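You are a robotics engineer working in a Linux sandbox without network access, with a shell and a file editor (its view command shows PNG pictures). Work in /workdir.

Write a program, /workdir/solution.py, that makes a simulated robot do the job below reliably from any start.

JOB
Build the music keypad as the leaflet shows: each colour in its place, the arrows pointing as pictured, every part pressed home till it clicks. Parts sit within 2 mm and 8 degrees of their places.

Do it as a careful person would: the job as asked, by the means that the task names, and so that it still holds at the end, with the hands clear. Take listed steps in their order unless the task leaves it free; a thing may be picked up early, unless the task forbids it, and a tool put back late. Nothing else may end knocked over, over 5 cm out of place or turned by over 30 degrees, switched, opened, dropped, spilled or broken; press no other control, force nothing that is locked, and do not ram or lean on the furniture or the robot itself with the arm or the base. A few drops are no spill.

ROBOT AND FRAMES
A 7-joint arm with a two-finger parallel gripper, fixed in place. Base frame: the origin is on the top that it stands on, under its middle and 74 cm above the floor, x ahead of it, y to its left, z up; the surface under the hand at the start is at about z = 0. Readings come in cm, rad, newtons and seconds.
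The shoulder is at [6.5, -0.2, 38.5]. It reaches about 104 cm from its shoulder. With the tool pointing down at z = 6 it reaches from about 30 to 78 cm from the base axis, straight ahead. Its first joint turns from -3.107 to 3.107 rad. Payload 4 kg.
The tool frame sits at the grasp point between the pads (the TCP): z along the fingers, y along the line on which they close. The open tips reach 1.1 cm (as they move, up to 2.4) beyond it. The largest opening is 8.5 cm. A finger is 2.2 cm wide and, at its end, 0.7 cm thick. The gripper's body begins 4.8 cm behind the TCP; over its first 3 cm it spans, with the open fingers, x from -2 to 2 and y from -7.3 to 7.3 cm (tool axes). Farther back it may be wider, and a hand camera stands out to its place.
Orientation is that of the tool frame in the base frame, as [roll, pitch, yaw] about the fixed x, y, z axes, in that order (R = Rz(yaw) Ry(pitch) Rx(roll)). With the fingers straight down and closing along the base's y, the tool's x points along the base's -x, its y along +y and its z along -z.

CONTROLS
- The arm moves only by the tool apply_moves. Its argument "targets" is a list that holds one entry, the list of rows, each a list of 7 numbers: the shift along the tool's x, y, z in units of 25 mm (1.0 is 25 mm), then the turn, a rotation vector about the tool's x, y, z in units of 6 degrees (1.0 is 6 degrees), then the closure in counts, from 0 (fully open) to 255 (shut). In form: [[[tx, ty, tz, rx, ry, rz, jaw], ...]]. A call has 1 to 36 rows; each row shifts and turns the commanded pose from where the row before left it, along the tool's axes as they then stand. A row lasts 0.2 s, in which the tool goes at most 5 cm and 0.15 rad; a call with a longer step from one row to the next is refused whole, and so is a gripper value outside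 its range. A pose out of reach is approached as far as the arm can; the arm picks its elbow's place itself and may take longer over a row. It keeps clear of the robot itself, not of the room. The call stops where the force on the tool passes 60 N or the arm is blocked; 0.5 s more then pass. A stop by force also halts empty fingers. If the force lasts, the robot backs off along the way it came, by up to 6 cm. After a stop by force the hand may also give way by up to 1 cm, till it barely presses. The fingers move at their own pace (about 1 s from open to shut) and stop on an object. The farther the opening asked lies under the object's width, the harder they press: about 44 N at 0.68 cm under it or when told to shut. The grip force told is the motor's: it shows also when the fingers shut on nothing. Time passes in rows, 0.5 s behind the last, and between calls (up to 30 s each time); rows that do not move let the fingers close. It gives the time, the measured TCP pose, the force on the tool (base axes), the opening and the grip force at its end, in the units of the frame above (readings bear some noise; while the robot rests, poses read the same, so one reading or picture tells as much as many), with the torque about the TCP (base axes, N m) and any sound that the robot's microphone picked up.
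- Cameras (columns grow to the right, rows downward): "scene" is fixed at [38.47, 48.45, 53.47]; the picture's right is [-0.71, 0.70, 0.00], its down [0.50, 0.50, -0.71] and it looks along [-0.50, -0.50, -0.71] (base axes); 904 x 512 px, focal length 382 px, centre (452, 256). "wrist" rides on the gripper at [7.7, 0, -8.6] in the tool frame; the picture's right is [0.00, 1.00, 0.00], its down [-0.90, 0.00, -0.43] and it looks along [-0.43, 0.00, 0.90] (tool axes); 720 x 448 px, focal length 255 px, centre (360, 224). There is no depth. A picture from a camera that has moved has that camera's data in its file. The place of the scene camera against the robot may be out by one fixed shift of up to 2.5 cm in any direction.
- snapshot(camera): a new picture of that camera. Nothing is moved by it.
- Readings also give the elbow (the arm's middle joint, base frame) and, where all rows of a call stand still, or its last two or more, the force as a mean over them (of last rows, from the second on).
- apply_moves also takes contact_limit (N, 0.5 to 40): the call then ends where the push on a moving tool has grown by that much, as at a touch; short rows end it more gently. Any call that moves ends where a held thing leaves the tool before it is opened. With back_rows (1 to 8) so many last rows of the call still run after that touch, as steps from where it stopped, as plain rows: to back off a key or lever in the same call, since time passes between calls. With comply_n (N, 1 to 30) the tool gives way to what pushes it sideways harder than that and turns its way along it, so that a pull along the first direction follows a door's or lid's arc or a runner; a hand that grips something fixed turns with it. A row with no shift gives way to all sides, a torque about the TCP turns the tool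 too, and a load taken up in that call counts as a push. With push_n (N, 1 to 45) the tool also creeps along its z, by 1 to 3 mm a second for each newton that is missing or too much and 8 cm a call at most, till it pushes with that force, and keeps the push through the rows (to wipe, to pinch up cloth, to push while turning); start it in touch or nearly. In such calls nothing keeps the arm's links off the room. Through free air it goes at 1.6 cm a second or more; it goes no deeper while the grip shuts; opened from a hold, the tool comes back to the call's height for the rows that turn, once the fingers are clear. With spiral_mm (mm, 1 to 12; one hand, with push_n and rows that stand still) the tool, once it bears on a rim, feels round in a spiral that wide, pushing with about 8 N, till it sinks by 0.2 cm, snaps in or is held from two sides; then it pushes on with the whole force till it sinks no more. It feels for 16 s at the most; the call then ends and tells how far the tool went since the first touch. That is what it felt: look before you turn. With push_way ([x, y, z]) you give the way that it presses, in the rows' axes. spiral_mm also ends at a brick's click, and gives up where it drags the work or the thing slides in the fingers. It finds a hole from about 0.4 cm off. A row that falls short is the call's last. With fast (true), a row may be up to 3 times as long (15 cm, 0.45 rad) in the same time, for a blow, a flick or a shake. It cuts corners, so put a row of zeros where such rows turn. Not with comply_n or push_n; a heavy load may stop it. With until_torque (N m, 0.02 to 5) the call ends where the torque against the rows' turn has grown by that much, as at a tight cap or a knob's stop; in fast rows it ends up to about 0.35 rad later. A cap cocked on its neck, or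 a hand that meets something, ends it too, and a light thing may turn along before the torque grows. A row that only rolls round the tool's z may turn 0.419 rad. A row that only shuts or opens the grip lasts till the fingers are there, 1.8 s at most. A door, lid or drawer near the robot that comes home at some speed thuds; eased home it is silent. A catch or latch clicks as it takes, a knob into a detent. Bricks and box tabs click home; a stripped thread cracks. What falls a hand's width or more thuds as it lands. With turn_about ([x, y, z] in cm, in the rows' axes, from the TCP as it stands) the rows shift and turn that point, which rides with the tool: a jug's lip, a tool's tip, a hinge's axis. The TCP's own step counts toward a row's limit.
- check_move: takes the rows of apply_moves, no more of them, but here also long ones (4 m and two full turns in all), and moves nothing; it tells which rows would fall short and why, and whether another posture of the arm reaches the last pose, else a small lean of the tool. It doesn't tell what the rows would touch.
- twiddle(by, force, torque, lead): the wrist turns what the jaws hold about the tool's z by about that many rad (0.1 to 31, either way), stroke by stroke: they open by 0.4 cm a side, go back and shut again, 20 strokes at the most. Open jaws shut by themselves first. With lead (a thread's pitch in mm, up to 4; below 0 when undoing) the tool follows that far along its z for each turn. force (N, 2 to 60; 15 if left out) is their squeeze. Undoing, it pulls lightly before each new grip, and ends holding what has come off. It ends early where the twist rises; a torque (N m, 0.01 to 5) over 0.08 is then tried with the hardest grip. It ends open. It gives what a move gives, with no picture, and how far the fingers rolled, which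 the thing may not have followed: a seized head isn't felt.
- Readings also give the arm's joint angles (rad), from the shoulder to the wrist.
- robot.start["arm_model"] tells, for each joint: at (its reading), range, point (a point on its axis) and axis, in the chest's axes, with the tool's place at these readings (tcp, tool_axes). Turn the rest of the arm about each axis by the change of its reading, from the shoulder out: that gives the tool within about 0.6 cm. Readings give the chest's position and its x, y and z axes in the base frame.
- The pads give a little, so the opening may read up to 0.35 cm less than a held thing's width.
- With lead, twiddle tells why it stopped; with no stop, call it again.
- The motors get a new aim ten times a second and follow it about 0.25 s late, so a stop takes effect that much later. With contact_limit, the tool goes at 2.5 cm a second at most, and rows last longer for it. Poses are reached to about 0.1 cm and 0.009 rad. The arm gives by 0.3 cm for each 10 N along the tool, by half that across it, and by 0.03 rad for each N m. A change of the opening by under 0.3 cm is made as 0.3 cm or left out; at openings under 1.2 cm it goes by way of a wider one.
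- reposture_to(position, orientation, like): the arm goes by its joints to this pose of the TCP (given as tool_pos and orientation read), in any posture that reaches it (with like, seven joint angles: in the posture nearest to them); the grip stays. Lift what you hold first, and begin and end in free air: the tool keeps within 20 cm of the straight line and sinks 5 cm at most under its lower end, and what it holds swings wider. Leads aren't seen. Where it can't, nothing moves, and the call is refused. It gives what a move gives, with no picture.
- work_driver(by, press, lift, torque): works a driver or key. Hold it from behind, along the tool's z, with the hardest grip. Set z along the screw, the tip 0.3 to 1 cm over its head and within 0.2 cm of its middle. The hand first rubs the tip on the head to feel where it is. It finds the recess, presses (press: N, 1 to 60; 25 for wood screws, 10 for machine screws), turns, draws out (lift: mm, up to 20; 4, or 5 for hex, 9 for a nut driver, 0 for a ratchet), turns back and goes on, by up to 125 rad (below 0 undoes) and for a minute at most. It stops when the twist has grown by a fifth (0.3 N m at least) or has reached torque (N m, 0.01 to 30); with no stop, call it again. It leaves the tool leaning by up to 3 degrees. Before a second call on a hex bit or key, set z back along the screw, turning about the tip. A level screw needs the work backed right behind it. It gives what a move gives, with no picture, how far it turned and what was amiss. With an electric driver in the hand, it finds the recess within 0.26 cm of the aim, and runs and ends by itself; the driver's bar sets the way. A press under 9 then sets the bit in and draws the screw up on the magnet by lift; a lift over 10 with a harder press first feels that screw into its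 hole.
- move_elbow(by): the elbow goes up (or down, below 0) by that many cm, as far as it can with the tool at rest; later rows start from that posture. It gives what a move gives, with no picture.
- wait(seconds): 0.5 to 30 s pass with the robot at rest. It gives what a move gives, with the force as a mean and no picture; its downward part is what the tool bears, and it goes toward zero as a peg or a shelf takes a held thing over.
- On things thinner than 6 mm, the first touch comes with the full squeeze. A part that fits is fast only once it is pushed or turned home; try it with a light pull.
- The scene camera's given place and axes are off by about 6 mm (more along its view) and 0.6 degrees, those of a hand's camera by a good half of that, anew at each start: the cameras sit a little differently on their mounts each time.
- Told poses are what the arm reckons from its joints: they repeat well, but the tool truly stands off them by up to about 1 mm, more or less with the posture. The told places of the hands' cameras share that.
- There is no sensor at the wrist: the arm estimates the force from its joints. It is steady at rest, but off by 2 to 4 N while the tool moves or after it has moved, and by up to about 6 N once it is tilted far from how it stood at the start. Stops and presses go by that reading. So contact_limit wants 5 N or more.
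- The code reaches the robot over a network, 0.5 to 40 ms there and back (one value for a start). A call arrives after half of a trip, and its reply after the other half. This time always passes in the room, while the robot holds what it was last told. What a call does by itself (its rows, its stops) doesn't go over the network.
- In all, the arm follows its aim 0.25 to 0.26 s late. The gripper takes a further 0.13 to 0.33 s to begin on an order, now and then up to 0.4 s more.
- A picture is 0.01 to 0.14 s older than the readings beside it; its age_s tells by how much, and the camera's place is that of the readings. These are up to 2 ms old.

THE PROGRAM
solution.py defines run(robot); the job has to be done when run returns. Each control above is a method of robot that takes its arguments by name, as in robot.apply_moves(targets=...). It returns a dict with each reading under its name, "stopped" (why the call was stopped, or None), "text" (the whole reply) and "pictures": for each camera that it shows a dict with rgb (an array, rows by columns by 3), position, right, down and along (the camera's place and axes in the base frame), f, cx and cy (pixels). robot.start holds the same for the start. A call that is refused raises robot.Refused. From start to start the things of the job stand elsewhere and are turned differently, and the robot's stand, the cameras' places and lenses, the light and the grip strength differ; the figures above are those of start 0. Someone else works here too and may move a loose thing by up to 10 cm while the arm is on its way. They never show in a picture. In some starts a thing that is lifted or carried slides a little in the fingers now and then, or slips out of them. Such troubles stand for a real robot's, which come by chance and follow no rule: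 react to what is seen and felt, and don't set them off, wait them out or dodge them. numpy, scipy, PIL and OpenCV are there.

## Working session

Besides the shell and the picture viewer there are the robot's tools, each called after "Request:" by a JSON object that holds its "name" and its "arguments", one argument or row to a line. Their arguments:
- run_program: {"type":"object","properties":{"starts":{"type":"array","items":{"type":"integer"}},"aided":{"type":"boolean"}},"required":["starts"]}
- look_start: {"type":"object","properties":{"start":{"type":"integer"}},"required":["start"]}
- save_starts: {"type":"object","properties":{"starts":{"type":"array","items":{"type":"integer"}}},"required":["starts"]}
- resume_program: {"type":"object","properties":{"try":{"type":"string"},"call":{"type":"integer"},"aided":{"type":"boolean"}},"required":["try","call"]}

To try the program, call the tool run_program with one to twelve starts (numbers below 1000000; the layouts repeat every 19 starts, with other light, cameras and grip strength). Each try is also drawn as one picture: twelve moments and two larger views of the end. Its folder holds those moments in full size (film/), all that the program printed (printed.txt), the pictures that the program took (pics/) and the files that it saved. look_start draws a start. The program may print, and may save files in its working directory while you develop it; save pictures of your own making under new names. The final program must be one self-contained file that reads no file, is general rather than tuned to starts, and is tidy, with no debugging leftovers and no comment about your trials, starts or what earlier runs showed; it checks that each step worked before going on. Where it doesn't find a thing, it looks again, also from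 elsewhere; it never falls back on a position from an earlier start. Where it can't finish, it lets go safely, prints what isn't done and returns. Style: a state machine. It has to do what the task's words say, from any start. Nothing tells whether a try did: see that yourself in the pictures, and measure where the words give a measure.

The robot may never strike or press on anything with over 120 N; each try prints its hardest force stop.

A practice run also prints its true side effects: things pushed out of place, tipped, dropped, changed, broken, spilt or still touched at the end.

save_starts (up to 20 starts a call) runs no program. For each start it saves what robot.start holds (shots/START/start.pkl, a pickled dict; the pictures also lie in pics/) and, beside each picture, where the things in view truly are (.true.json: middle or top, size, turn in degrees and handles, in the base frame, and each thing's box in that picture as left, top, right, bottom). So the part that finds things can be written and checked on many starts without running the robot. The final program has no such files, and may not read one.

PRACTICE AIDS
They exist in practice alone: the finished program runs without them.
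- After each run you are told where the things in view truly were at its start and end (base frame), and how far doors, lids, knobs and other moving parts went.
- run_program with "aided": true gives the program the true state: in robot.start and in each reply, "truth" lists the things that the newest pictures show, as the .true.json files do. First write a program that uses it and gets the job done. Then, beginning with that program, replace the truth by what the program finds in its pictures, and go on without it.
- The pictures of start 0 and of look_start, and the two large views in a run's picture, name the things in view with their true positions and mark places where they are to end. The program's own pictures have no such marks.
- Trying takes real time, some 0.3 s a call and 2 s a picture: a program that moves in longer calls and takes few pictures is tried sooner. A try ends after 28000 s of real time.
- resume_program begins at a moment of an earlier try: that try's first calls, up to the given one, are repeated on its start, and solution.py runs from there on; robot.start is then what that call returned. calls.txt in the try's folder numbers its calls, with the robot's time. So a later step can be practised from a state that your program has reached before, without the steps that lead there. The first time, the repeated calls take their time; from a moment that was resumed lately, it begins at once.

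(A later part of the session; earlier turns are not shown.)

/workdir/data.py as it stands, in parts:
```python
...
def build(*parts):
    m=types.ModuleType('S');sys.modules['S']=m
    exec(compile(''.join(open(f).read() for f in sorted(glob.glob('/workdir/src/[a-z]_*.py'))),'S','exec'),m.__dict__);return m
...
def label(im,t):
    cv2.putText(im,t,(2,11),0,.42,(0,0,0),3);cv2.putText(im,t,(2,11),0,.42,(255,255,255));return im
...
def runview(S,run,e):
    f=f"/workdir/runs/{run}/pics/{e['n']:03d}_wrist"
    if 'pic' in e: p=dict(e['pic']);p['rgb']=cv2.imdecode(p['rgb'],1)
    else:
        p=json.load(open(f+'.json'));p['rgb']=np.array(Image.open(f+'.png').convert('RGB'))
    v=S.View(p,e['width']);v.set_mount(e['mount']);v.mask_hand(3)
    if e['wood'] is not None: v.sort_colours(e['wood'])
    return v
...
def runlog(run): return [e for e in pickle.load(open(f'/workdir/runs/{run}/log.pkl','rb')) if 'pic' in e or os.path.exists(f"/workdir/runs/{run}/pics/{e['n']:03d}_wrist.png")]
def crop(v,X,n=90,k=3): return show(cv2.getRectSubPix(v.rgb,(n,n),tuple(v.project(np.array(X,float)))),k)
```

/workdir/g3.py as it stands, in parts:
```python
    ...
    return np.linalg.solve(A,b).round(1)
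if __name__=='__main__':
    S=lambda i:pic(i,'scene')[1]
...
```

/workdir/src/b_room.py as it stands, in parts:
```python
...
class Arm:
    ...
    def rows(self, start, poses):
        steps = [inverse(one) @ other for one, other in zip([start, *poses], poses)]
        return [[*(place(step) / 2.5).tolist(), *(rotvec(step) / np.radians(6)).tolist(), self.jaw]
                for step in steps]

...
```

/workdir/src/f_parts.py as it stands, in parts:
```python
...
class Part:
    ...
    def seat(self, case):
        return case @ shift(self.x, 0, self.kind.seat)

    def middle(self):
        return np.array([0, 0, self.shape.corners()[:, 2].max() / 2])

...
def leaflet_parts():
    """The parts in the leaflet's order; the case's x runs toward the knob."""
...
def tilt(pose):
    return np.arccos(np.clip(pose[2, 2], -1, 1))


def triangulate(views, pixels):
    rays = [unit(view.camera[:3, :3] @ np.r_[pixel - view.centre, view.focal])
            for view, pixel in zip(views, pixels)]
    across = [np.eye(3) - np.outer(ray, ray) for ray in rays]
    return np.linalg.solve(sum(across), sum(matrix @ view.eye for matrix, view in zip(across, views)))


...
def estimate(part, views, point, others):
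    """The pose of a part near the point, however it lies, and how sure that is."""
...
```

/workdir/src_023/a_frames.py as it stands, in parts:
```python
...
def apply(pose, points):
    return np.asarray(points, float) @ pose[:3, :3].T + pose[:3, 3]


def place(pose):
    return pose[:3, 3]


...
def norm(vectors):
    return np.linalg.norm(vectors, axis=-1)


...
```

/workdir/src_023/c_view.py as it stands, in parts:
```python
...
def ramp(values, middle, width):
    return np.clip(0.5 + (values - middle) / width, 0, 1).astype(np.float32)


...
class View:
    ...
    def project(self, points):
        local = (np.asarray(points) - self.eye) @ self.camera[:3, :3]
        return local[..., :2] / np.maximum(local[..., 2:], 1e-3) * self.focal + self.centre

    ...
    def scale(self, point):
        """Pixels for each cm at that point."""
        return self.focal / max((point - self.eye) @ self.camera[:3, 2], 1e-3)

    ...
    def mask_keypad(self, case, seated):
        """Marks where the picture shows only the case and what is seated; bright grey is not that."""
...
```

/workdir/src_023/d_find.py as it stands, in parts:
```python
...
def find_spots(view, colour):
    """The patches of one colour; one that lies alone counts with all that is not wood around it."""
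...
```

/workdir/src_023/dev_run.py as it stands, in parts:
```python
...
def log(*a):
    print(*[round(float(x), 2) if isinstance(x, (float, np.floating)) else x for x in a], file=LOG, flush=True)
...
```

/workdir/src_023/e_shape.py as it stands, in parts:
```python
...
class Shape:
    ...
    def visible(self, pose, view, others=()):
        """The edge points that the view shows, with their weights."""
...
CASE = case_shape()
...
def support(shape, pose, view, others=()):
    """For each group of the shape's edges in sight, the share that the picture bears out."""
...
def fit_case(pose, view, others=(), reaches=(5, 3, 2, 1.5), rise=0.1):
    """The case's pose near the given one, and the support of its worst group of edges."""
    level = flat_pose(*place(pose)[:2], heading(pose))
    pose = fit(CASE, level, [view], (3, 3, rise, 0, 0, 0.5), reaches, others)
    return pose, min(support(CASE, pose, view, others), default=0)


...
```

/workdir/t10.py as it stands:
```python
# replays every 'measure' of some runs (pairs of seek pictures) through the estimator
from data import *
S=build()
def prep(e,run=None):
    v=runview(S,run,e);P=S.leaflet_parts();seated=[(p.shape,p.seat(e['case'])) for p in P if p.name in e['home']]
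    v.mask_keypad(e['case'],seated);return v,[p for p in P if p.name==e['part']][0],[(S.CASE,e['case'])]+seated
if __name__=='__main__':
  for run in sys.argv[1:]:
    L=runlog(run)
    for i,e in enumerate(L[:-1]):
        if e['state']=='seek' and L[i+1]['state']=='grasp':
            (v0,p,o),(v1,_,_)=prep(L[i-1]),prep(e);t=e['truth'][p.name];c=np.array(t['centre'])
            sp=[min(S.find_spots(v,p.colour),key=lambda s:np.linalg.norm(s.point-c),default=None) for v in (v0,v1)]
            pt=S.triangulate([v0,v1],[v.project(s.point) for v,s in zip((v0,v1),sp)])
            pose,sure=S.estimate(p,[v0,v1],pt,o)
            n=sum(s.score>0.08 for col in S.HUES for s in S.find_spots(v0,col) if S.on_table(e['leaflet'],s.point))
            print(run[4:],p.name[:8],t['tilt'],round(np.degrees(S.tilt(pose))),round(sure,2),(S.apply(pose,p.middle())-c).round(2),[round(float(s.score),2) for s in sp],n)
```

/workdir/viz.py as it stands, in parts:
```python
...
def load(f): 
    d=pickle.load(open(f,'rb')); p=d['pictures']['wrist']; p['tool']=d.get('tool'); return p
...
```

```bash
cd /workdir && cat data.py t9.py; df -h /workdir | tail -1
```

```text
import pickle,glob,numpy as np,cv2,sys,types
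from geo import tile
np.set_printoptions(suppress=True,linewidth=170,precision=3)
def build(*parts):
    m=types.ModuleType('S');sys.modules['S']=m
    exec(compile(''.join(open(f).read() for f in sorted(glob.glob('/workdir/src/[a-z]_*.py'))),'S','exec'),m.__dict__);return m
def logs(pat='runs/01[45]_start*/log.pkl'):
    for f in sorted(glob.glob('/workdir/'+pat),key=lambda f:int(f.split('start')[1].split('/')[0])):
        yield int(f.split('start')[1].split('/')[0]),pickle.load(open(f,'rb'))
def show(im,k=1,g=0.7,inter=cv2.INTER_CUBIC):
    return (255*(np.clip(cv2.resize(np.ascontiguousarray(im[:,:,::-1],'float32'),None,fx=k,fy=k,interpolation=inter),0,255)/255)**g).astype('uint8')
def overlay(S,v,shape,pose,k=4,pad=8,others=()):
    e,w=shape.visible(pose,v,others);u=v.project(S.apply(pose,e[:,0]))
    lo=np.maximum(np.floor(u.min(0)-pad).astype(int),0);hi=np.ceil(u.max(0)+pad).astype(int)
    im=show(v.rgb[lo[1]:hi[1],lo[0]:hi[0]],k).copy()
    for p,ww in zip((u-lo+0.5)*k-0.5,w): cv2.circle(im,(int(round(p[0])),int(round(p[1]))),1,(0,255,0) if ww>0.6 else (255,255,0),-1)
    return im
def label(im,t):
    cv2.putText(im,t,(2,11),0,.42,(0,0,0),3);cv2.putText(im,t,(2,11),0,.42,(255,255,255));return im
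def views(S,L,tag,wood=None,mount=None,margin=12):
    es=[e for e in L if e['tag']==tag];vs=[S.View(e['pic'],e['width']) for e in es]
    for v in vs:
        if mount is not None: v.set_mount(mount)
        v.mask_hand(margin)
    if wood is None: wood=S.table_colour(vs)
    for v in vs: v.sort_colours(wood)
    return es,vs,wood
import json
from PIL import Image
def runview(S,run,e):
    f=f"/workdir/runs/{run}/pics/{e['n']:03d}_wrist"
    if 'pic' in e: p=dict(e['pic']);p['rgb']=cv2.imdecode(p['rgb'],1)
    else:
        p=json.load(open(f+'.json'));p['rgb']=np.array(Image.open(f+'.png').convert('RGB'))
    v=S.View(p,e['width']);v.set_mount(e['mount']);v.mask_hand(3)
    if e['wood'] is not None: v.sort_colours(e['wood'])
    return v
import os
def runlog(run): return [e for e in pickle.load(open(f'/workdir/runs/{run}/log.pkl','rb')) if 'pic' in e or os.path.exists(f"/workdir/runs/{run}/pics/{e['n']:03d}_wrist.png")]
def crop(v,X,n=90,k=3): return show(cv2.getRectSubPix(v.rgb,(n,n),tuple(v.project(np.array(X,float)))),k)
from data import *
S=build()
run=sys.argv[1];a,b=int(sys.argv[2]),int(sys.argv[3])
L=[e for e in runlog(run) if a<=e['n']<=b]
ims=[]
for e in L[:12]:
    v=runview(S,run,e);t=e['truth'][e['part']]
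    sp=S.find_spots(v,[p for p in S.leaflet_parts() if p.name==e['part']][0].colour)
    print(e['n'],e['state'],t['centre'],t['tilt'],[(s.point.round(1),round(s.score,2)) for s in sp if np.linalg.norm(s.point-t['centre'])<6])
    ims.append(label(crop(v,t['centre'],int(7*v.scale(np.array(t['centre'])))+20,1).copy(),''))
    ims[-1]=label(cv2.resize(ims[-1],(220,220),interpolation=cv2.INTER_CUBIC),str(e['n']))
ims+= [np.zeros_like(ims[0])]*(-len(ims)%6)
cv2.imwrite('v/t9.png',np.vstack([np.hstack(ims[i:i+6]) for i in range(0,len(ims),6)]))
/dev/vda        252G  3.6G   78G   5% /
```

```bash
cd /workdir && python3 t9.py 024_start2 2743 2752 && cp v/t9.png v/a.png; grep -E "^seek|TROUBLE|  sure|inhand" runs/024_start2/log.txt | cut -c1-150 | head -64
```

```text
2745 seek [54.1, 2.0, 1.1] 86 [(array([54.1,  2. ,  0.9]), np.float32(1.0))]
2747 seek [54.1, 2.0, 1.1] 86 [(array([54.1,  1.9,  0.9]), np.float32(1.0))]
2749 seek [54.1, 2.0, 1.1] 86 [(array([54.1,  2.4,  0.9]), np.float32(1.0))]
2751 seek [54.1, 2.0, 1.1] 86 [(array([53.7,  1.9,  0.9]), np.float32(1.0))]
seek #28 blue switch t 41.9
  sure 0.85 [55.2  16.15 -0.01] tilt 0.0 [ 0.1  -0.05 -0.01] ([55.1, 16.2, 0.9], 0)
  inhand False [-0.03 -0.01  0.  ] 0.59 w 1.56 1.56 true [ 0.07 -0.12 -0.03] 1
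seek #63 red switch t 83.5
  sure 0.76 [13.51 27.01  0.01] tilt 0.0 [0.11 0.01 0.01] ([13.4, 27.0, 0.9], 0)
  inhand True [ 0.01 -0.01  0.  ] 0.52 w 1.56 1.56 true [ 0.08 -0.08  0.03] 0
  TROUBLE the red switch slid in the fingers 0.57 ([45.7, 11.6, 5.4], 0)
seek #83 red switch t 119.0
  sure 0.8 [55.3   5.65 -0.01] tilt 0.0 [ 0.1  -0.05 -0.01] ([55.2, 5.7, 0.9], 0)
  inhand True [ 0.03  0.01 -0.  ] 0.47 w 1.56 1.56 true [-0.   -0.13 -0.04] 0
  TROUBLE the red switch slid in the fingers 0.61 ([45.7, 11.7, 5.4], 0)
seek #103 red switch t 151.1
  sure 0.83 [55.16  5.58  0.  ] tilt 0.0 [ 0.06 -0.02  0.  ] ([55.1, 5.6, 0.9], 0)
  inhand False [-0.03  0.06  0.  ] 0.61 w 1.56 1.56 true [ 0.07 -0.11  0.01] 0
seek #137 yellow switch t 194.0
  sure 0.81 [34.77 11.57 -0.01] tilt 0.0 [ 0.07 -0.03 -0.01] ([34.7, 11.6, 0.9], 0)
  inhand False [-0.04  0.   -0.  ] 0.76 w 1.56 1.56 true [ 0.06 -0.06  0.01] 0
seek #171 green switch t 235.5
  sure 0.8 [24.87 -1.2  -0.01] tilt 0.0 [ 0.07 -0.   -0.01] ([24.8, -1.2, 0.9], 0)
  inhand True [ 0.12 -0.02  0.  ] 0.57 w 1.56 1.56 true [-0.1   0.05 -0.14] 0
  TROUBLE the green switch slid in the fingers 0.51 ([45.0, 8.0, 5.1], 0)
seek #2498 green switch t 2756.3
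  sure 0.79 [55.31  5.49  0.02] tilt 0.0 [ 0.11 -0.11  0.02] ([55.2, 5.6, 0.9], 0)
  inhand True [ 0.06  0.01 -0.  ] 0.51 w 1.56 1.56 true [ 0.08 -0.1   0.02] 0
  TROUBLE the green switch slid in the fingers 0.72 ([45.0, 8.1, 5.4], 0)
seek #2519 green switch t 2786.3
  sure 0.8 [55.12  5.53 -0.  ] tilt 0.0 [ 0.02 -0.07 -0.  ] ([55.1, 5.6, 0.9], 0)
  inhand False [-0.04 -0.01 -0.  ] 0.61 w 1.56 1.56 true [ 0.03 -0.12 -0.02] 2
seek #2553 teal cap t 2828.8
  sure 1.0 [50.87 24.2   0.02] tilt 0.0 [ 0.07 -0.1   0.05] ([50.8, 24.3, 0.5], 0)
  inhand False [ 0.   -0.01  0.  ] 0.67 w 1.68 1.68 true [ 0.06 -0.05 -0.04] 0
seek #2580 white cap t 2865.5
  sure 1.01 [59.29 23.38  0.07] tilt 0.0 [ 0.09 -0.12  0.09] ([59.2, 23.5, 0.5], 0)
  inhand False [-0.02 -0.01  0.  ] 0.69 w 1.68 1.68 true [-0.06  0.07 -0.04] 0
seek #2603 pink cap t 2892.6
  sure 0.95 [49.46 19.6   0.03] tilt 0.0 [ 0.06 -0.1   0.06] ([49.4, 19.7, 0.5], 0)
  inhand True [ 0.22 -0.01 -0.  ] 0.51 w 1.68 1.52 true [ 0.04 -0.12 -0.37] 1
  TROUBLE the pink cap slid in the fingers 0.58 ([45.3, 9.9, 5.0], 1)
seek #2623 pink cap t 2923.8
  sure 0.96 [55.28  5.53  0.02] tilt 0.0 [ 0.08 -0.07  0.04] ([55.2, 5.6, 0.5], 0)
  inhand False [-0.06 -0.    0.  ] 0.69 w 1.72 1.72 true [-0.01 -0.1  -0.  ] 0
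seek #2652 orange cap t 2957.7
  sure 1.09 [29.71 19.98  0.01] tilt 0.0 [ 0.11 -0.02  0.03] ([29.6, 20.0, 0.5], 0)
  TROUBLE the orange cap slipped out 0.71 ([32.9, 18.1, 0.5], 0)
seek #2665 orange cap t 2979.4
  sure 1.05 [32.95 18.07  0.01] tilt 0.0 [ 0.05 -0.03  0.04] ([32.9, 18.1, 0.5], 0)
  inhand True [-0.02 -0.01  0.  ] 0.44 w 1.72 1.72 true [ 0.08 -0.04 -0.07] 0
  TROUBLE the orange cap slid in the fingers 0.51 ([45.1, 8.1, 5.4], 0)
seek #2687 orange cap t 3014.3
  sure 1.0 [55.26  5.58  0.03] tilt 0.0 [ 0.06 -0.02  0.05] ([55.2, 5.6, 0.5], 0)
  inhand True [-0.03 -0.01  0.  ] 0.53 w 1.72 1.72 true [-0.03 -0.06  0.01] 1
  TROUBLE the orange cap slid in the fingers 0.58 ([45.0, 8.0, 5.4], 1)
seek #2707 orange cap t 3045.2
  sure 0.99 [55.31  5.55  0.02] tilt 0.0 [ 0.01 -0.05  0.05] ([55.3, 5.6, 0.5], 0)
  inhand False [-0.   -0.01  0.  ] 0.62 w 1.72 1.72 true [ 0.05 -0.05 -0.03] 0
seek #2730 knob t 3074.2
  sure 0.79 [56.8  -3.52 -0.  ] tilt 0.0 [ 0.1  -0.12 -0.  ] ([56.7, -3.4, 0.8], 0)
  TROUBLE the knob slipped out 0.65 ([54.1, 2.0, 1.1], 86)
seek #2743 knob t 3091.1
  TROUBLE no place to look from 0.65 ([54.1, 2.0, 1.1], 86)
seek #2836 knob t 3223.3
  TROUBLE no place to look from 0.65 ([54.1, 2.0, 1.1], 86)
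seek #2893 knob t 3317.4
  TROUBLE no place to look from 0.65 ([54.1, 2.0, 1.1], 86)
```

View /workdir/v/a.png

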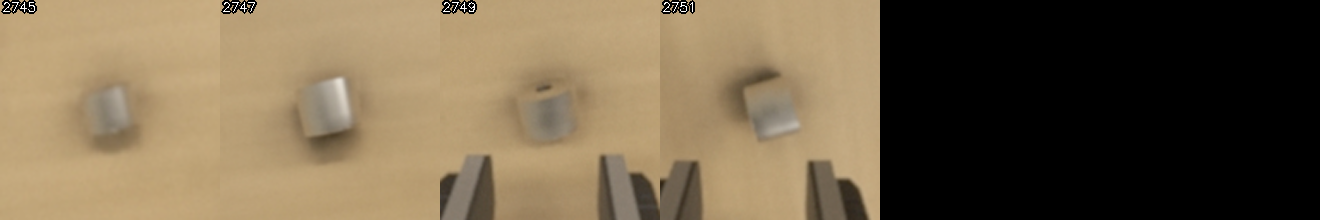

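```bash
cd /workdir && python3 - <<'EOF'
import pickle
L=pickle.load(open('runs/024_start2/log.pkl','rb'))
L=[e for e in L if not 215<e['n']<2470]
pickle.dump(L,open('runs/024_start2/log.pkl','wb'));print(len(L))
EOF
rm -rf runs/024_start2/pics
cat > t12.py <<'EOF'
# case support per group in insert/verify views
from t10 import *
for run in sys.argv[1:]:
    L=runlog(run);print(run);seen=set()
    for e in L:
        if e['state'] in('insert','verify') and (e['state'],e['part']) not in seen:
            seen.add((e['state'],e['part']))
            v,p,o=prep(e);o=o[1:]+[(p.shape,v.tool@e['held'] if e['held'] is not None else p.seat(e['case']))]
            pose,s=S.fit_case(e['case'],v,o)
            ed,w=S.CASE.visible(pose,v,o)
            if s<0.6: print('  ',e['n'],e['state'],e['part'],np.round(S.support(S.CASE,pose,v,o),2),[int((ed[:,4,2]==g).sum()) for g in range(3)],(S.place(pose)-e['truth']['keypad case']['centre'])[:2].round(2))
EOF
python3 t12.py 024_start2 024_start17 024_start18 024_start6 024_start13 024_start16
```

```text
285
024_start2
   42 insert blue switch [0.94 0.54 0.71] [69, 77, 20] [ 0.04 -0.04]
   77 insert red switch [0.94 0.57 0.74] [59, 60, 20] [ 0.05 -0.02]
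   126 verify red switch [0.92 0.56 0.74] [65, 46, 25] [ 0.06 -0.01]
   151 insert yellow switch [0.87 0.6  0.73] [63, 45, 20] [0.07 0.  ]
   160 verify yellow switch [0.92 0.58 0.71] [65, 30, 30] [ 0.07 -0.07]
   185 insert green switch [0.87 0.4  0.67] [75, 16, 20] [ 0.01 -0.09]
   2571 insert teal cap [0.97 0.57 0.69] [68, 14, 20] [ 0.06 -0.06]
   2580 verify teal cap [0.91 0.51 0.71] [75, 14, 23] [ 0.03 -0.06]
   2594 insert white cap [0.85 0.53 0.78] [56, 14, 20] [ 0.04 -0.07]
   2603 verify white cap [0.87 0.52 0.79] [58, 14, 35] [-0.01 -0.07]
   2617 insert pink cap [0.96 0.59 0.68] [58, 14, 20] [ 0.05 -0.01]
   2681 insert orange cap [0.94 0.51 0.72] [49, 14, 20] [ 0.05 -0.  ]
   2730 verify orange cap [0.89 0.59 0.74] [53, 14, 34] [ 0.04 -0.01]
024_start17
   53 insert blue switch [0.91 0.49 0.6 ] [69, 77, 20] [-0.01  0.15]
   126 verify blue switch [0.92 0.46 0.62] [73, 58, 21] [0.01 0.13]
   340 insert red switch [0.84 0.46 0.66] [59, 61, 20] [-0.01  0.11]
   443 verify red switch [0.9  0.47 0.72] [65, 46, 23] [0.   0.09]
   503 insert yellow switch [0.88 0.48 0.69] [63, 46, 20] [0.03 0.06]
   518 verify yellow switch [0.87 0.46 0.71] [65, 30, 30] [0.02 0.07]
   593 insert green switch [0.85 0.42 0.71] [53, 30, 20] [0.02 0.11]
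   643 insert teal cap [0.88 0.57 0.75] [44, 14, 20] [-0.04  0.16]
   652 verify teal cap [0.89 0.59 0.71] [53, 14, 40] [-0.03  0.12]
   672 insert white cap [0.93 0.55 0.68] [53, 14, 20] [-0.04  0.11]
   681 verify white cap [0.92 0.54 0.74] [57, 14, 35] [-0.06  0.12]
   695 insert pink cap [0.88 0.55 0.67] [55, 14, 20] [0.03 0.04]
   704 verify pink cap [0.86 0.51 0.73] [59, 14, 34] [0.02 0.07]
   719 insert orange cap [0.8  0.54 0.72] [48, 14, 20] [0.02 0.04]
024_start18
   209 insert teal cap [0.93 0.56 0.74] [73, 14, 22] [0.  0.1]
   218 verify teal cap [0.92 0.45 0.81] [77, 10, 30] [0.01 0.13]
   369 insert knob [0.78 0.59 0.84] [37, 8, 40] [0.   0.13]
024_start6
024_start13
   304 insert knob [0.96 0.38 0.9 ] [72, 8, 28] [-0.    0.05]
024_start16
```

```bash
cd /workdir && for r in 024_start18 024_start17 021_start3 021_start1 021_start8 021_start5 024_start6 024_start16; do echo $r; awk '/^insert/{p=$2" "$3" "$4} /inhand/{ if ($2=="True" || $NF>3) print p, $0}' runs/$r/log.txt | cut -c1-150; done; sed -n '/^grasp #1[0-9][0-9] red/,/^seek #4[0-9][0-9] yellow/p' runs/024_start17/log.txt | grep -vE "^(carry|recover|choose|put_aside|find_case)|measure" | cut -c1-150 | head -90
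```

```text
024_start18
#265 white cap   inhand True [-0.12  0.    0.  ] 0.03 w 1.72 1.6 true [-0.12 -0.1  -0.26] 3
#368 knob t   inhand True [-0.15  0.    0.  ] 0.76 w 2.21 2.21 true [ 0.05 -0.06  0.12] 0
024_start17
#58 blue switch   inhand True [-0.03 -0.03  0.  ] 0.55 w 1.55 1.55 true [0.06 0.04 0.  ] 0
#78 blue switch   inhand True [-0.04 -0.01 -0.  ] 0.55 w 1.55 1.55 true [ 0.14  0.05 -0.  ] 0
#116 blue switch   inhand True [ 0.03 -0.02  0.  ] 0.24 w 1.55 1.52 true [0.12 0.05 0.56] 0
#345 red switch   inhand True [ 0.01 -0.04 -0.  ] 0.42 w 1.55 1.55 true [ 0.29 -0.01  0.08] 43
#366 red switch   inhand False [ 0.02 -0.01  0.  ] 0.57 w 1.55 1.55 true [0.06 0.05 0.  ] 33
#385 red switch   inhand False [ 0.01 -0.01  0.  ] 0.58 w 1.55 1.55 true [ 0.11  0.06 -0.1 ] 33
#413 red switch   inhand True [-0.01 -0.01  0.  ] 0.34 w 1.55 1.55 true [-0.03 -0.03 -0.06] 1
021_start3
#258 white cap   inhand True [ 0.06 -0.03  0.  ] 0.47 w 1.67 1.39 true [ 0.03  0.04 -0.67] 22
021_start1
021_start8
021_start5
024_start6
024_start16
grasp #167 red switch t 228.0
  TROUBLE the red switch is no longer where it was 0.0 ([39.9, 37.1, 0.7], 112)
seek #169 red switch t 233.4
  sure 0.35 [39.5  38.02  1.05] tilt 111.57 [-0.05  0.16  0.02] ([39.9, 37.1, 0.7], 112)
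  pick [ 0.83 50.35  2.5   1.26 -0.   -0.  ] to [ 0.46 46.12  2.51 -0.   -0.    0.  ] ROUGH 2.91
grasp #209 red switch t 309.8
  w 1.55 held [0.85 0.05 1.41] sure 0.35
set_down #215 red switch t 322.1
     #218 [47.3, 20.54, 2.47] [0.5, 0.5, 2.6] 1.55 touch
seek #221 red switch t 332.2
  sure 0.46 [48.09 20.87  1.07] tilt 110.71 [0.1  0.09 0.05] ([47.2, 20.5, 0.7], 112)
  pick [ 0.47 45.29  2.67 -0.12 -0.   -0.  ] to [ 1.28 62.38  2.82  0.19 -0.11  0.58] MOVE 2.86
grasp #227 red switch t 338.6
  w 1.55 held [1.68 0.   1.63] sure 0.68
set_down #233 red switch t 350.3
  TROUBLE the red switch slipped out 0.68 ([28.6, 41.3, 0.7], 111)
seek #234 red switch t 354.8
  sure 0.39 [27.96 41.98  1.08] tilt 111.95 [-0.06  0.08  0.04] ([28.6, 41.3, 0.7], 112)
  pick [ 1.07 47.12  2.52  1.28 -0.   -0.  ] to [ 0.46 46.12  2.51 -0.   -0.   -0.  ] ROUGH 2.9
grasp #280 red switch t 449.0
  w 1.55 held [0.93 0.02 1.41] sure 0.39
set_down #286 red switch t 461.5
  TROUBLE the red switch slipped out 0.39 ([50.7, 21.0, 0.9], 153)
seek #287 red switch t 464.5
  sure 0.53 [50.27 22.76  1.07] tilt 110.99 [0.09 0.13 0.04] ([50.3, 21.8, 0.7], 112)
  pick [ 0.45 49.29  2.67 -1.88 -0.    0.  ] to [ 1.21 29.19  2.82 -0.   -0.   -0.6 ] MOVE 2.86
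grasp #295 red switch t 475.1
  w 1.55 held [-1.6   0.    1.55] sure 0.75
set_down #301 red switch t 487.8
     #304 [22.63, 43.51, 2.74] [-0.6, -0.4, 2.1] 1.55 touch
seek #307 red switch t 500.4
  sure 0.56 [22.48 43.11  0.57] tilt 76.58 [-0.01  0.03 -0.02] ([22.8, 43.9, 0.8], 76)
  pick [ 1.21 47.52  2.7   0.01 -0.   -0.  ] to [ 0.67 26.85  2.67 -0.47 -0.34 -0.67] MOVE 2.86
grasp #313 red switch t 508.1
  w 1.55 held [-1.46  0.    2.1 ] sure 0.62
set_down #319 red switch t 519.2
     #322 [47.79, 20.81, 2.59] [0.2, 0.7, 1.6] 1.55 touch
seek #325 red switch t 529.8
  sure 0.7 [48.57 21.48  0.09] tilt 32.56 [0.01 0.1  0.05] ([48.6, 20.9, 0.8], 34)
  pick [ 0.08 44.2   2.84  1.58  0.57  0.  ] to [ 0.71 67.72  3.92  1.39 -0.   -0.  ] FIT 2.86
grasp #331 red switch t 538.0
  w 1.55 held [-0.48  0.    2.94] sure 0.53
insert #339 red switch t 557.3
insert #345 red switch t 562.6
  inhand True [ 0.01 -0.04 -0.  ] 0.42 w 1.55 1.55 true [ 0.29 -0.01  0.08] 43
  TROUBLE the red switch slid in the fingers 0.51 ([57.8, 43.5, 5.5], 43)
set_down #346 red switch t 562.6
     #349 [48.49, 21.06, 2.91] [-1.2, 0.9, 1.4] 1.55 touch
seek #352 red switch t 573.5
  sure 0.65 [47.89 21.13 -0.01] tilt 0.0 [-0.01  0.13  0.09] ([47.9, 21.0, 0.8], 34)
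  pick [ 0.47 47.35  2.97 -0.2  -0.    0.  ] to [ 0.71 67.72  3.89  1.39 -0.   -0.  ] FIT 2.86
grasp #358 red switch t 579.9
  w 1.55 held [-0.41  0.    2.99] sure 0.58
insert #366 red switch t 596.4
  inhand False [ 0.02 -0.01  0.  ] 0.57 w 1.55 1.55 true [0.06 0.05 0.  ] 33
     #369 [57.38, 44.13, 4.35] [-0.3, 0.9, 0.6] 1.55 touch
     #371 [57.39, 44.13, 4.35] [-4.8, -3.4, 11.7] 1.55 
   case 0.51 height 0.47 0.47 -> insert
insert #373 red switch t 603.0
insert #379 red switch t 607.9
insert #385 red switch t 612.7
  inhand False [ 0.01 -0.01  0.  ] 0.58 w 1.55 1.55 true [ 0.11  0.06 -0.1 ] 33
     #388 [57.4, 44.1, 4.57] [0.1, 1.1, 1.4] 1.55 touch
     #390 [57.4, 44.1, 4.33] [-2.6, -1.7, 9.0] 1.55 
     #391 [57.4, 44.1, 4.33] [-5.3, -3.8, 15.1] 1.55 
  TROUBLE the red switch does not go in 0.55 ([57.6, 43.6, 5.4], 32)
set_down #393 red switch t 620.0
     #396 [48.48, 21.01, 2.94] [0.6, 2.3, 2.1] 1.55 touch
seek #399 red switch t 630.8
  sure 0.77 [47.61 20.75  0.06] tilt 33.51 [-0.04  0.07  0.01] ([48.1, 20.9, 0.8], 34)
  pick [ 0.46 64.88  2.8  -0.    0.    0.58] to [ 0.71 67.72  3.89 -1.76  0.    0.  ] FIT 2.86
grasp #406 red switch t 639.0
  w 1.55 held [0.44 0.   2.94] sure 0.63
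insert #413 red switch t 654.4
  inhand True [-0.01 -0.01  0.  ] 0.34 w 1.55 1.55 true [-0.03 -0.03 -0.06] 1
  TROUBLE the red switch slid in the fingers 0.64 ([57.6, 43.8, 5.4], 1)
set_down #414 red switch t 654.4
     #417 [47.68, 20.59, 2.94] [-1.5, 0.5, 2.2] 1.55 touch
seek #420 red switch t 665.2
  sure 0.77 [48.04 20.8  -0.02] tilt 0.0 [ 0.04  0.1  -0.02] ([48.0, 20.7, 0.9], 0)
  pick [ 0.46 47.36  2.96 -0.   -0.    0.  ] to [ 0.71 67.72  3.83  1.38 -0.   -0.  ] FIT 2.86
grasp #426 red switch t 671.7
  w 1.55 held [-0.45  0.    2.96] sure 0.74
insert #433 red switch t 685.8
  inhand False [-0.05 -0.    0.  ] 0.59 w 1.55 1.55 true [0.05 0.1  0.01] 1
     #436 [57.39, 44.09, 4.22] [-1.5, 1.1, 1.8] 1.55 touch
     #437 [57.4, 44.09, 4.22] [-3.5, -0.6, 6.5] 1.55 
     #438 [57.39, 44.1, 4.22] [-6.1, -3.0, 12.7] 1.55 
   case 0.52 height 0.35 0.35 -> verify
verify #441 red switch t 694.3
```

```bash
cd /workdir && cat > t9.py <<'EOF'
from data import *
S=build()
run=sys.argv[1];R=[tuple(map(int,a.split('-'))) for a in sys.argv[2:]]
L=[e for e in runlog(run) if any(r[0]<=e['n']<=r[-1] for r in R)]
ims=[]
for e in L[:16]:
    v=runview(S,run,e);t=e['truth'][e['part']];col=[p for p in S.leaflet_parts() if p.name==e['part']][0].colour
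    sp=S.find_spots(v,col);c=np.array(t['centre'])
    print(e['n'],e['state'],t['centre'],t['tilt'],[(s.point.round(1).tolist(),round(float(s.score),2)) for s in sp if np.linalg.norm(s.point-t['centre'])<6])
    n=int(4*v.scale(c))+8;u=tuple(v.project(c))
    a=cv2.resize(crop(v,c,n,1),(180,180),interpolation=cv2.INTER_CUBIC)
    m=np.dstack([S.ramp(-v.light,0.9,0.6),1-v.colour['wood'],v.colour[col]]).astype('float32')*np.float32([255,110,255])
    b=cv2.resize(cv2.getRectSubPix(m,(n,n),u),(180,180)).astype('uint8')
    ims.append(np.vstack([label(a,str(e['n'])),b]))
ims+= [np.zeros_like(ims[0])]*(-len(ims)%8)
cv2.imwrite('v/t9.png',np.vstack([np.hstack(ims[i:i+8]) for i in range(0,len(ims),8)]))
EOF
python3 t9.py 024_start17 116 169-176 352-358 360 366 413 719-730; sed -n '/^seek #7[0-9][0-9] orange/,$p' runs/024_start17/log.txt | cut -c1-150 | head -30
```

```text
169 grasp [39.9, 37.1, 0.7] 112 [([40.5, 37.5, 0.9], 0.4)]
171 seek [39.9, 37.1, 0.7] 112 [([39.9, 37.1, 0.9], 1.0)]
173 seek [39.9, 37.1, 0.7] 112 [([39.9, 37.0, 0.9], 1.0)]
175 seek [39.9, 37.1, 0.7] 112 [([39.9, 37.1, 0.9], 1.0)]
354 seek [47.9, 21.0, 0.8] 34 [([47.9, 21.1, 0.9], 1.0)]
356 seek [47.9, 21.0, 0.8] 34 [([47.9, 21.1, 0.9], 1.0)]
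358 seek [47.9, 21.0, 0.8] 34 [([47.9, 21.1, 0.9], 1.0)]
719 insert [55.8, 47.0, 5.4] 0 [([57.0, 45.0, 0.9], 0.37)]
721 find_case [59.3, 43.5, 14.9] 0 []
724 seek [81.8, 61.9, 0.5] 180 [([81.7, 62.2, 0.9], 1.0)]
726 seek [81.8, 61.9, 0.5] 180 [([81.7, 62.0, 0.9], 1.0)]
728 seek [81.8, 61.9, 0.5] 180 [([81.7, 62.1, 0.9], 1.0)]
730 seek [81.8, 61.9, 0.5] 180 [([81.7, 62.1, 0.9], 1.0)]
seek #704 orange cap t 1047.8
  measure [44.9  42.53  0.9 ] 1.05 0.0
  sure 1.05 [44.68 42.22  0.03] tilt 0.0 [-0.02  0.12  0.05] ([44.7, 42.1, 0.5], 0)
choose #710 orange cap t 1054.8
  pick [ 0.82 57.3   2.7  -1.47 -0.    0.  ] to [ 0.76 68.56  5.04  1.33 -0.   -0.  ] FIT 3.1
grasp #710 orange cap t 1054.8
  w 1.66 held [-0.46  0.    2.62] sure 0.79
carry #717 orange cap t 1066.2
insert #718 orange cap t 1071.0
find_case #719 orange cap t 1071.0
     #722 [59.57, 43.2, 11.7] [0.1, 0.2, -0.8] 0.0 stopped in row 3: the held thing left the tool; the commanded pose is now the measured one heard: t
  TROUBLE the orange cap slipped out 0.49 ([78.2, 59.4, 1.1], 138)
recover #722 orange cap t 1074.0
seek #722 orange cap t 1074.0
  TROUBLE the orange cap is not in sight 0 ([81.8, 61.9, 0.5], 180)
recover #751 orange cap t 1134.5
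seek #751 orange cap t 1134.5
  TROUBLE the orange cap is not in sight 0 ([81.8, 61.9, 0.5], 180)
recover #780 orange cap t 1195.8
seek #780 orange cap t 1195.8
  TROUBLE the orange cap is not in sight 0 ([81.8, 61.9, 0.5], 180)
recover #809 orange cap t 1257.4
seek #809 orange cap t 1257.4
  TROUBLE the orange cap is not in sight 0 ([81.8, 61.9, 0.5], 180)
recover #840 orange cap t 1322.1
seek #840 orange cap t 1322.1
  TROUBLE the orange cap is not in sight 0 ([81.8, 61.9, 0.5], 180)
give_up #870 orange cap t 1385.5
```

View /workdir/v/t9.png

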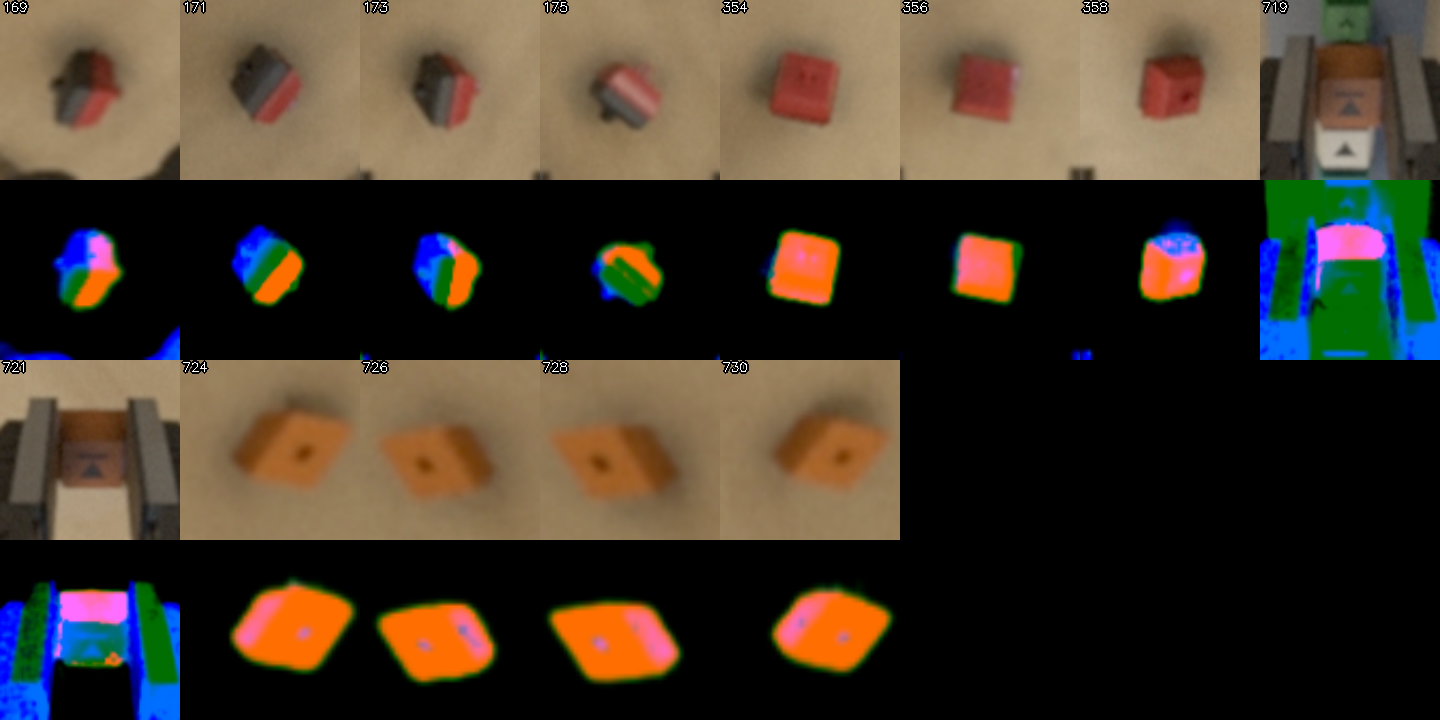

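```bash
cd /workdir && cat > t10.py <<'EOF'
# collects the measure groups (seek pictures near the true part) of some runs and replays the estimator
from data import *
S=build()
def prep(e,run=None):
    v=runview(S,run,e);P=S.leaflet_parts();seated=[(p.shape,p.seat(e['case'])) for p in P if p.name in e['home']]
    v.mask_keypad(e['case'],seated);return v,[p for p in P if p.name==e['part']][0],[(S.CASE,e['case'])]+seated
def groups(run):
    L=runlog(run);g=[]
    for e in L:
        ok=False
        if e['state']=='seek':
            c=np.array(e['truth'][e['part']]['centre']);d=c-e['pic']['position'];ok=np.linalg.norm(d)<27 and d@e['pic']['along']>0.88*np.linalg.norm(d)
        if ok and (not g or (e['n']-g[-1]['n']<=3 and len(g)<3)): g.append(e)
        else:
            if len(g)>=2: yield g
            g=[e] if ok else []
def replay(g):
    P=[prep(e) for e in g];vs=[x[0] for x in P];p,o=P[0][1:];t=g[-1]['truth'][p.name];c=np.array(t['centre'])
    h=c[2];sp=[min(S.find_spots(v,p.colour),key=lambda s:np.linalg.norm(v.project(s.point)-v.project(c)),default=None) for v in vs]
    ok=[(v,s) for v,s in zip(vs,sp) if s is not None and np.linalg.norm(v.project(s.point)-v.project(c))<25]
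    if len(ok)<2: return None
    vs=[v for v,s in ok];pt=S.triangulate(vs,[v.project(s.point) for v,s in ok])
    pose,sure=S.estimate(p,vs,pt,o);return p,t,vs,o,pose,sure
if __name__=='__main__':
  if sys.argv[1]=='collect':
    G=pickle.load(open('groups.pkl','rb')) if os.path.exists('groups.pkl') else {}
    for run in sys.argv[2:]:
        seen=set()
        for g in groups(run):
            t=g[-1]['truth'][g[0]['part']];k=(g[0]['part'],t['tilt'],tuple(np.round(np.array(t['centre'])/3)) if t['tilt']>5 else 0)
            if k in seen and not (g[0]['part']=='knob' and t['tilt']>5 and g[0]['n']<2950): continue
            if t['tilt']<5 and len(g)<3: continue
            seen.add(k);G[run[:3]+'_'+run[9:],g[0]['n']]=g
    pickle.dump(G,open('groups.pkl','wb'));print(len(G))
  else:
    G=pickle.load(open('groups.pkl','rb'))
    for k,g in G.items():
        name=g[0]['part'];tl=g[-1]['truth'][name]['tilt'];run,n=k
        if not eval(sys.argv[1]): continue
        r=replay(g)
        if r is None: print(k,name,'unseen');continue
        p,t,vs,o,pose,sure=r;T=[x for x in S.estimate.trials if x[1] is not None]
        riv=[x for x in T if x[1][:3,2]@pose[:3,2]<0.95][:1]
        bad=abs(np.degrees(S.tilt(pose))-tl)>12
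        if len(sys.argv)>2 and not bad and sure>0.6 and sure-riv[0][0]>0.06: continue
        print('BAD' if bad else '   ',run,n,len(vs),name[:8],tl,round(float(np.linalg.norm(S.apply(pose,p.middle())-t['centre'])),2),*['| %.2f %s'%(x[0],' '.join('%.2f'%y if i else str(y) for i,y in enumerate(x[2]))) for x in T[:1]+riv])
EOF
python3 t10.py collect 023_start5 022_start5 021_start3 024_start17 024_start2 024_start18 024_start6 024_start16 024_start13; ls -la groups.pkl; time python3 t10.py "tl>5"
```

```text
Traceback (most recent call last):
  File "/workdir/t10.py", line 29, in <module>
    for g in groups(run):
             ~~~~~~^^^^^
  File "/workdir/t10.py", line 8, in groups
    L=runlog(run);g=[]
  File "/workdir/data.py", line 39, in runlog
    def runlog(run): return [e for e in pickle.load(open(f'/workdir/runs/{run}/log.pkl','rb')) if 'pic' in e or os.path.exists(f"/workdir/runs/{run}/pics/{e['n']:03d}_wrist.png")]
                                                    ~~~~^^^^^^^^^^^^^^^^^^^^^^^^^^^^^^^^^^^^^
FileNotFoundError: [Errno 2] No such file or directory: '/workdir/runs/022_start5/log.pkl'
ls: cannot access 'groups.pkl': No such file or directory
Traceback (most recent call last):
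  File "/workdir/t10.py", line 36, in <module>
    G=pickle.load(open('groups.pkl','rb'))
                  ~~~~^^^^^^^^^^^^^^^^^^^
FileNotFoundError: [Errno 2] No such file or directory: 'groups.pkl'

real	0m0.364s
user	0m0.524s
sys	0m0.039s
```

```bash
cd /workdir && python3 t10.py collect 023_start5 021_start3 024_start17 024_start2 024_start18 024_start6 024_start16 024_start13; ls -la groups.pkl; time python3 t10.py "tl>5"
```

```text
107
-rw-r--r-- 1 agent agent 50264970 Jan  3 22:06 groups.pkl
    023_5 47 2 blue swi 112 0.07 | 0.52 112 0.28 0.79 0.00 | 0.34 77 0.18 0.50 0.00
    023_5 63 2 blue swi 139 0.04 | 0.56 138 0.40 0.76 0.00 | 0.41 112 0.35 0.50 0.00
    023_5 79 2 blue swi 76 0.06 | 0.76 77 0.61 0.90 0.00 | 0.49 112 0.39 0.61 0.00
    023_5 95 2 blue swi 34 0.06 | 0.83 34 0.81 0.80 0.00 | 0.82 0 0.83 0.74 0.00
    023_5 142 3 red swit 139 0.08 | 0.55 138 0.36 0.78 0.00 | 0.39 112 0.20 0.60 0.00
    023_5 160 2 red swit 76 0.02 | 0.73 77 0.61 0.84 0.00 | 0.34 112 0.23 0.48 0.00
    023_5 176 2 red swit 34 0.05 | 0.91 34 0.88 0.89 0.00 | 0.71 0 0.67 0.69 0.00
    023_5 193 2 red swit 90 0.35 | 0.59 77 0.71 0.58 0.00 | 0.52 34 0.60 0.41 0.00
    023_5 222 2 red swit 112 0.08 | 0.59 112 0.39 0.80 0.00 | 0.31 77 0.11 0.51 0.00
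    023_5 238 2 red swit 76 0.02 | 0.73 77 0.59 0.85 0.00 | 0.48 112 0.37 0.61 0.00
BAD 023_5 254 2 red swit 34 0.1 | 0.78 0 0.78 0.73 0.00 | 0.76 34 0.80 0.67 0.00
BAD 023_5 286 3 red swit 21 0.09 | 0.85 0 0.93 0.71 0.00 | 0.84 34 0.91 0.71 0.00
    023_5 371 2 yellow s 112 0.03 | 0.50 112 0.37 0.64 0.00 | 0.40 77 0.28 0.50 0.00
    023_5 387 2 yellow s 76 0.09 | 0.81 77 0.78 0.82 0.00 | 0.59 34 0.51 0.63 0.00
    023_5 403 2 yellow s 34 0.06 | 0.87 34 0.89 0.81 0.00 | 0.84 0 0.87 0.74 0.00
    023_5 465 3 green sw 112 0.15 | 0.56 112 0.36 0.78 0.00 | 0.46 77 0.39 0.52 0.00
    023_5 490 2 green sw 34 0.05 | 0.87 34 0.88 0.82 0.00 | 0.73 0 0.70 0.69 0.00
    023_5 540 2 teal cap 180 0.08 | 0.91 180 0.95 0.94 0.00 | 0.67 0 0.91 0.71 -0.34
    023_5 569 2 teal cap 180 0.03 | 0.88 180 0.93 0.89 0.00 | 0.70 101 0.85 0.57 0.00
    023_5 590 2 teal cap 103 0.03 | 0.88 101 0.86 0.90 0.00 | 0.55 180 0.63 0.52 0.00
    023_5 698 2 teal cap 180 0.02 | 0.87 180 0.95 0.85 0.00 | 0.73 0 0.93 0.65 -0.18
    023_5 714 2 teal cap 103 0.07 | 0.86 101 0.85 0.88 0.00 | 0.34 180 0.37 0.37 0.00
    023_5 792 2 pink cap 103 0.06 | 0.87 101 0.89 0.86 0.00 | 0.50 180 0.57 0.50 0.00
    023_5 809 2 pink cap 103 0.07 | 0.82 101 0.79 0.86 0.00 | 0.34 180 0.39 0.34 0.00
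    023_5 872 2 orange c 180 0.02 | 0.92 180 0.94 0.95 0.00 | 0.71 0 0.91 0.60 -0.14
    023_5 888 2 orange c 103 0.05 | 0.88 101 0.92 0.86 0.00 | 0.37 180 0.45 0.35 0.00
    023_5 1019 2 orange c 180 0.05 | 0.90 180 0.93 0.93 0.00 | 0.68 0 0.84 0.41 0.05
    021_3 93 2 red swit 112 0.03 | 0.63 112 0.45 0.83 0.00 | 0.31 77 0.12 0.49 0.00
    021_3 109 2 red swit 76 0.07 | 0.69 77 0.51 0.86 0.00 | 0.52 112 0.37 0.69 0.00
    021_3 125 2 red swit 34 0.06 | 0.80 34 0.81 0.74 0.00 | 0.79 0 0.81 0.72 0.00
('024_17', 159) red switch unseen
    024_17 223 3 red swit 112 0.14 | 0.42 112 0.26 0.60 0.00 | 0.27 77 0.11 0.42 0.00
    024_17 242 3 red swit 112 0.11 | 0.36 112 0.10 0.65 0.00 | 0.18 77 -0.12 0.47 0.00
    024_17 291 3 red swit 112 0.16 | 0.50 112 0.37 0.66 0.00 | 0.30 77 0.12 0.46 0.00
    024_17 309 3 red swit 76 0.04 | 0.53 77 0.34 0.70 0.00 | 0.35 34 0.22 0.44 0.00
    024_17 327 3 red swit 34 0.1 | 0.71 34 0.77 0.60 0.00 | 0.69 0 0.73 0.60 0.00
    024_2 2747 3 knob 86 1.15 | 0.43 90 0.61 0.25 0.00 | 0.42 90 0.62 0.23 0.00
    024_2 2838 3 knob 86 1.15 | 0.42 90 0.59 0.25 0.00 | 0.40 90 0.59 0.21 0.00
    024_2 2884 2 knob 86 0.58 | 0.40 90 0.58 0.23 0.00 | 0.40 90 0.57 0.23 0.00
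    024_2 2895 3 knob 86 1.55 | 0.39 90 0.61 0.17 0.00 | 0.38 0 0.39 0.31 0.00
    024_2 2916 3 knob 86 1.57 | 0.41 90 0.62 0.19 0.00 | 0.39 0 0.32 0.40 0.00
    024_2 2922 3 knob 86 1.4 | 0.42 90 0.64 0.21 0.00 | 0.41 90 0.64 0.19 0.00
    024_2 2928 3 knob 86 1.46 | 0.37 90 0.58 0.17 0.00 | 0.37 90 0.57 0.16 0.00
    024_2 2934 3 knob 86 1.37 | 0.41 90 0.64 0.17 0.00 | 0.39 90 0.64 0.14 0.00
    024_2 2940 3 knob 86 1.49 | 0.40 90 0.62 0.18 0.00 | 0.37 90 0.61 0.14 0.00
    024_2 2946 3 knob 86 1.56 | 0.41 90 0.64 0.19 0.00 | 0.37 90 0.61 0.14 0.00
    024_6 148 2 green sw 112 0.08 | 0.57 112 0.38 0.79 0.00 | 0.38 138 0.10 0.71 0.00
    024_6 172 3 green sw 76 0.09 | 0.72 77 0.68 0.75 0.00 | 0.34 34 0.16 0.48 0.00
    024_6 190 3 green sw 34 0.08 | 0.85 34 0.87 0.78 0.00 | 0.73 0 0.74 0.66 0.00
    024_16 38 3 blue swi 112 0.1 | 0.55 112 0.36 0.76 0.00 | 0.34 77 0.15 0.51 0.00
    024_16 56 3 blue swi 76 0.1 | 0.79 77 0.77 0.79 0.00 | 0.40 34 0.29 0.46 0.00
    024_16 74 3 blue swi 34 0.13 | 0.90 34 0.95 0.80 0.00 | 0.76 0 0.80 0.67 0.00
real	1m4.444s
user	1m4.461s
sys	0m0.300s
```

```bash
cd /workdir && cat > t13.py <<'EOF'
from t10 import *
G=pickle.load(open('groups.pkl','rb'));rows=[]
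def ov(v,p,pose,c,o):
    n=int(3.0*v.scale(c));u0=v.project(c);k=200/n
    im=cv2.resize(crop(v,c,n,1),(200,200),interpolation=cv2.INTER_CUBIC)
    if pose is not None:
        e,w=p.shape.visible(pose,v,o)
        for q,ww in zip((v.project(S.apply(pose,e[:,0]))-u0)*k+99.5,w): cv2.circle(im,(int(round(q[0])),int(round(q[1]))),1,(0,255,0) if ww>0.6 else (255,255,0),-1)
    return im
for a in sys.argv[1:]:
    r,n=a.split(':');p,t,vs,o,pose,sure=replay(G[r,int(n)]);c=np.array(t['centre'])
    T=[x for x in S.estimate.trials if x[1] is not None];riv=[x for x in T if x[1][:3,2]@pose[:3,2]<0.95][0]
    row=[label(ov(v,p,q,c,o),l) for v in vs for q,l in((None,a),(pose,str(T[0][2][0])),(riv[1],str(riv[2][0])))]
    rows.append(np.hstack(row+[np.zeros_like(row[0])]*(9-len(row))))
cv2.imwrite('v/t13.png',np.vstack(rows))
EOF
python3 t13.py 023_5:95 023_5:254 024_17:327 024_6:190 024_16:38
```

```text
(no output)
```

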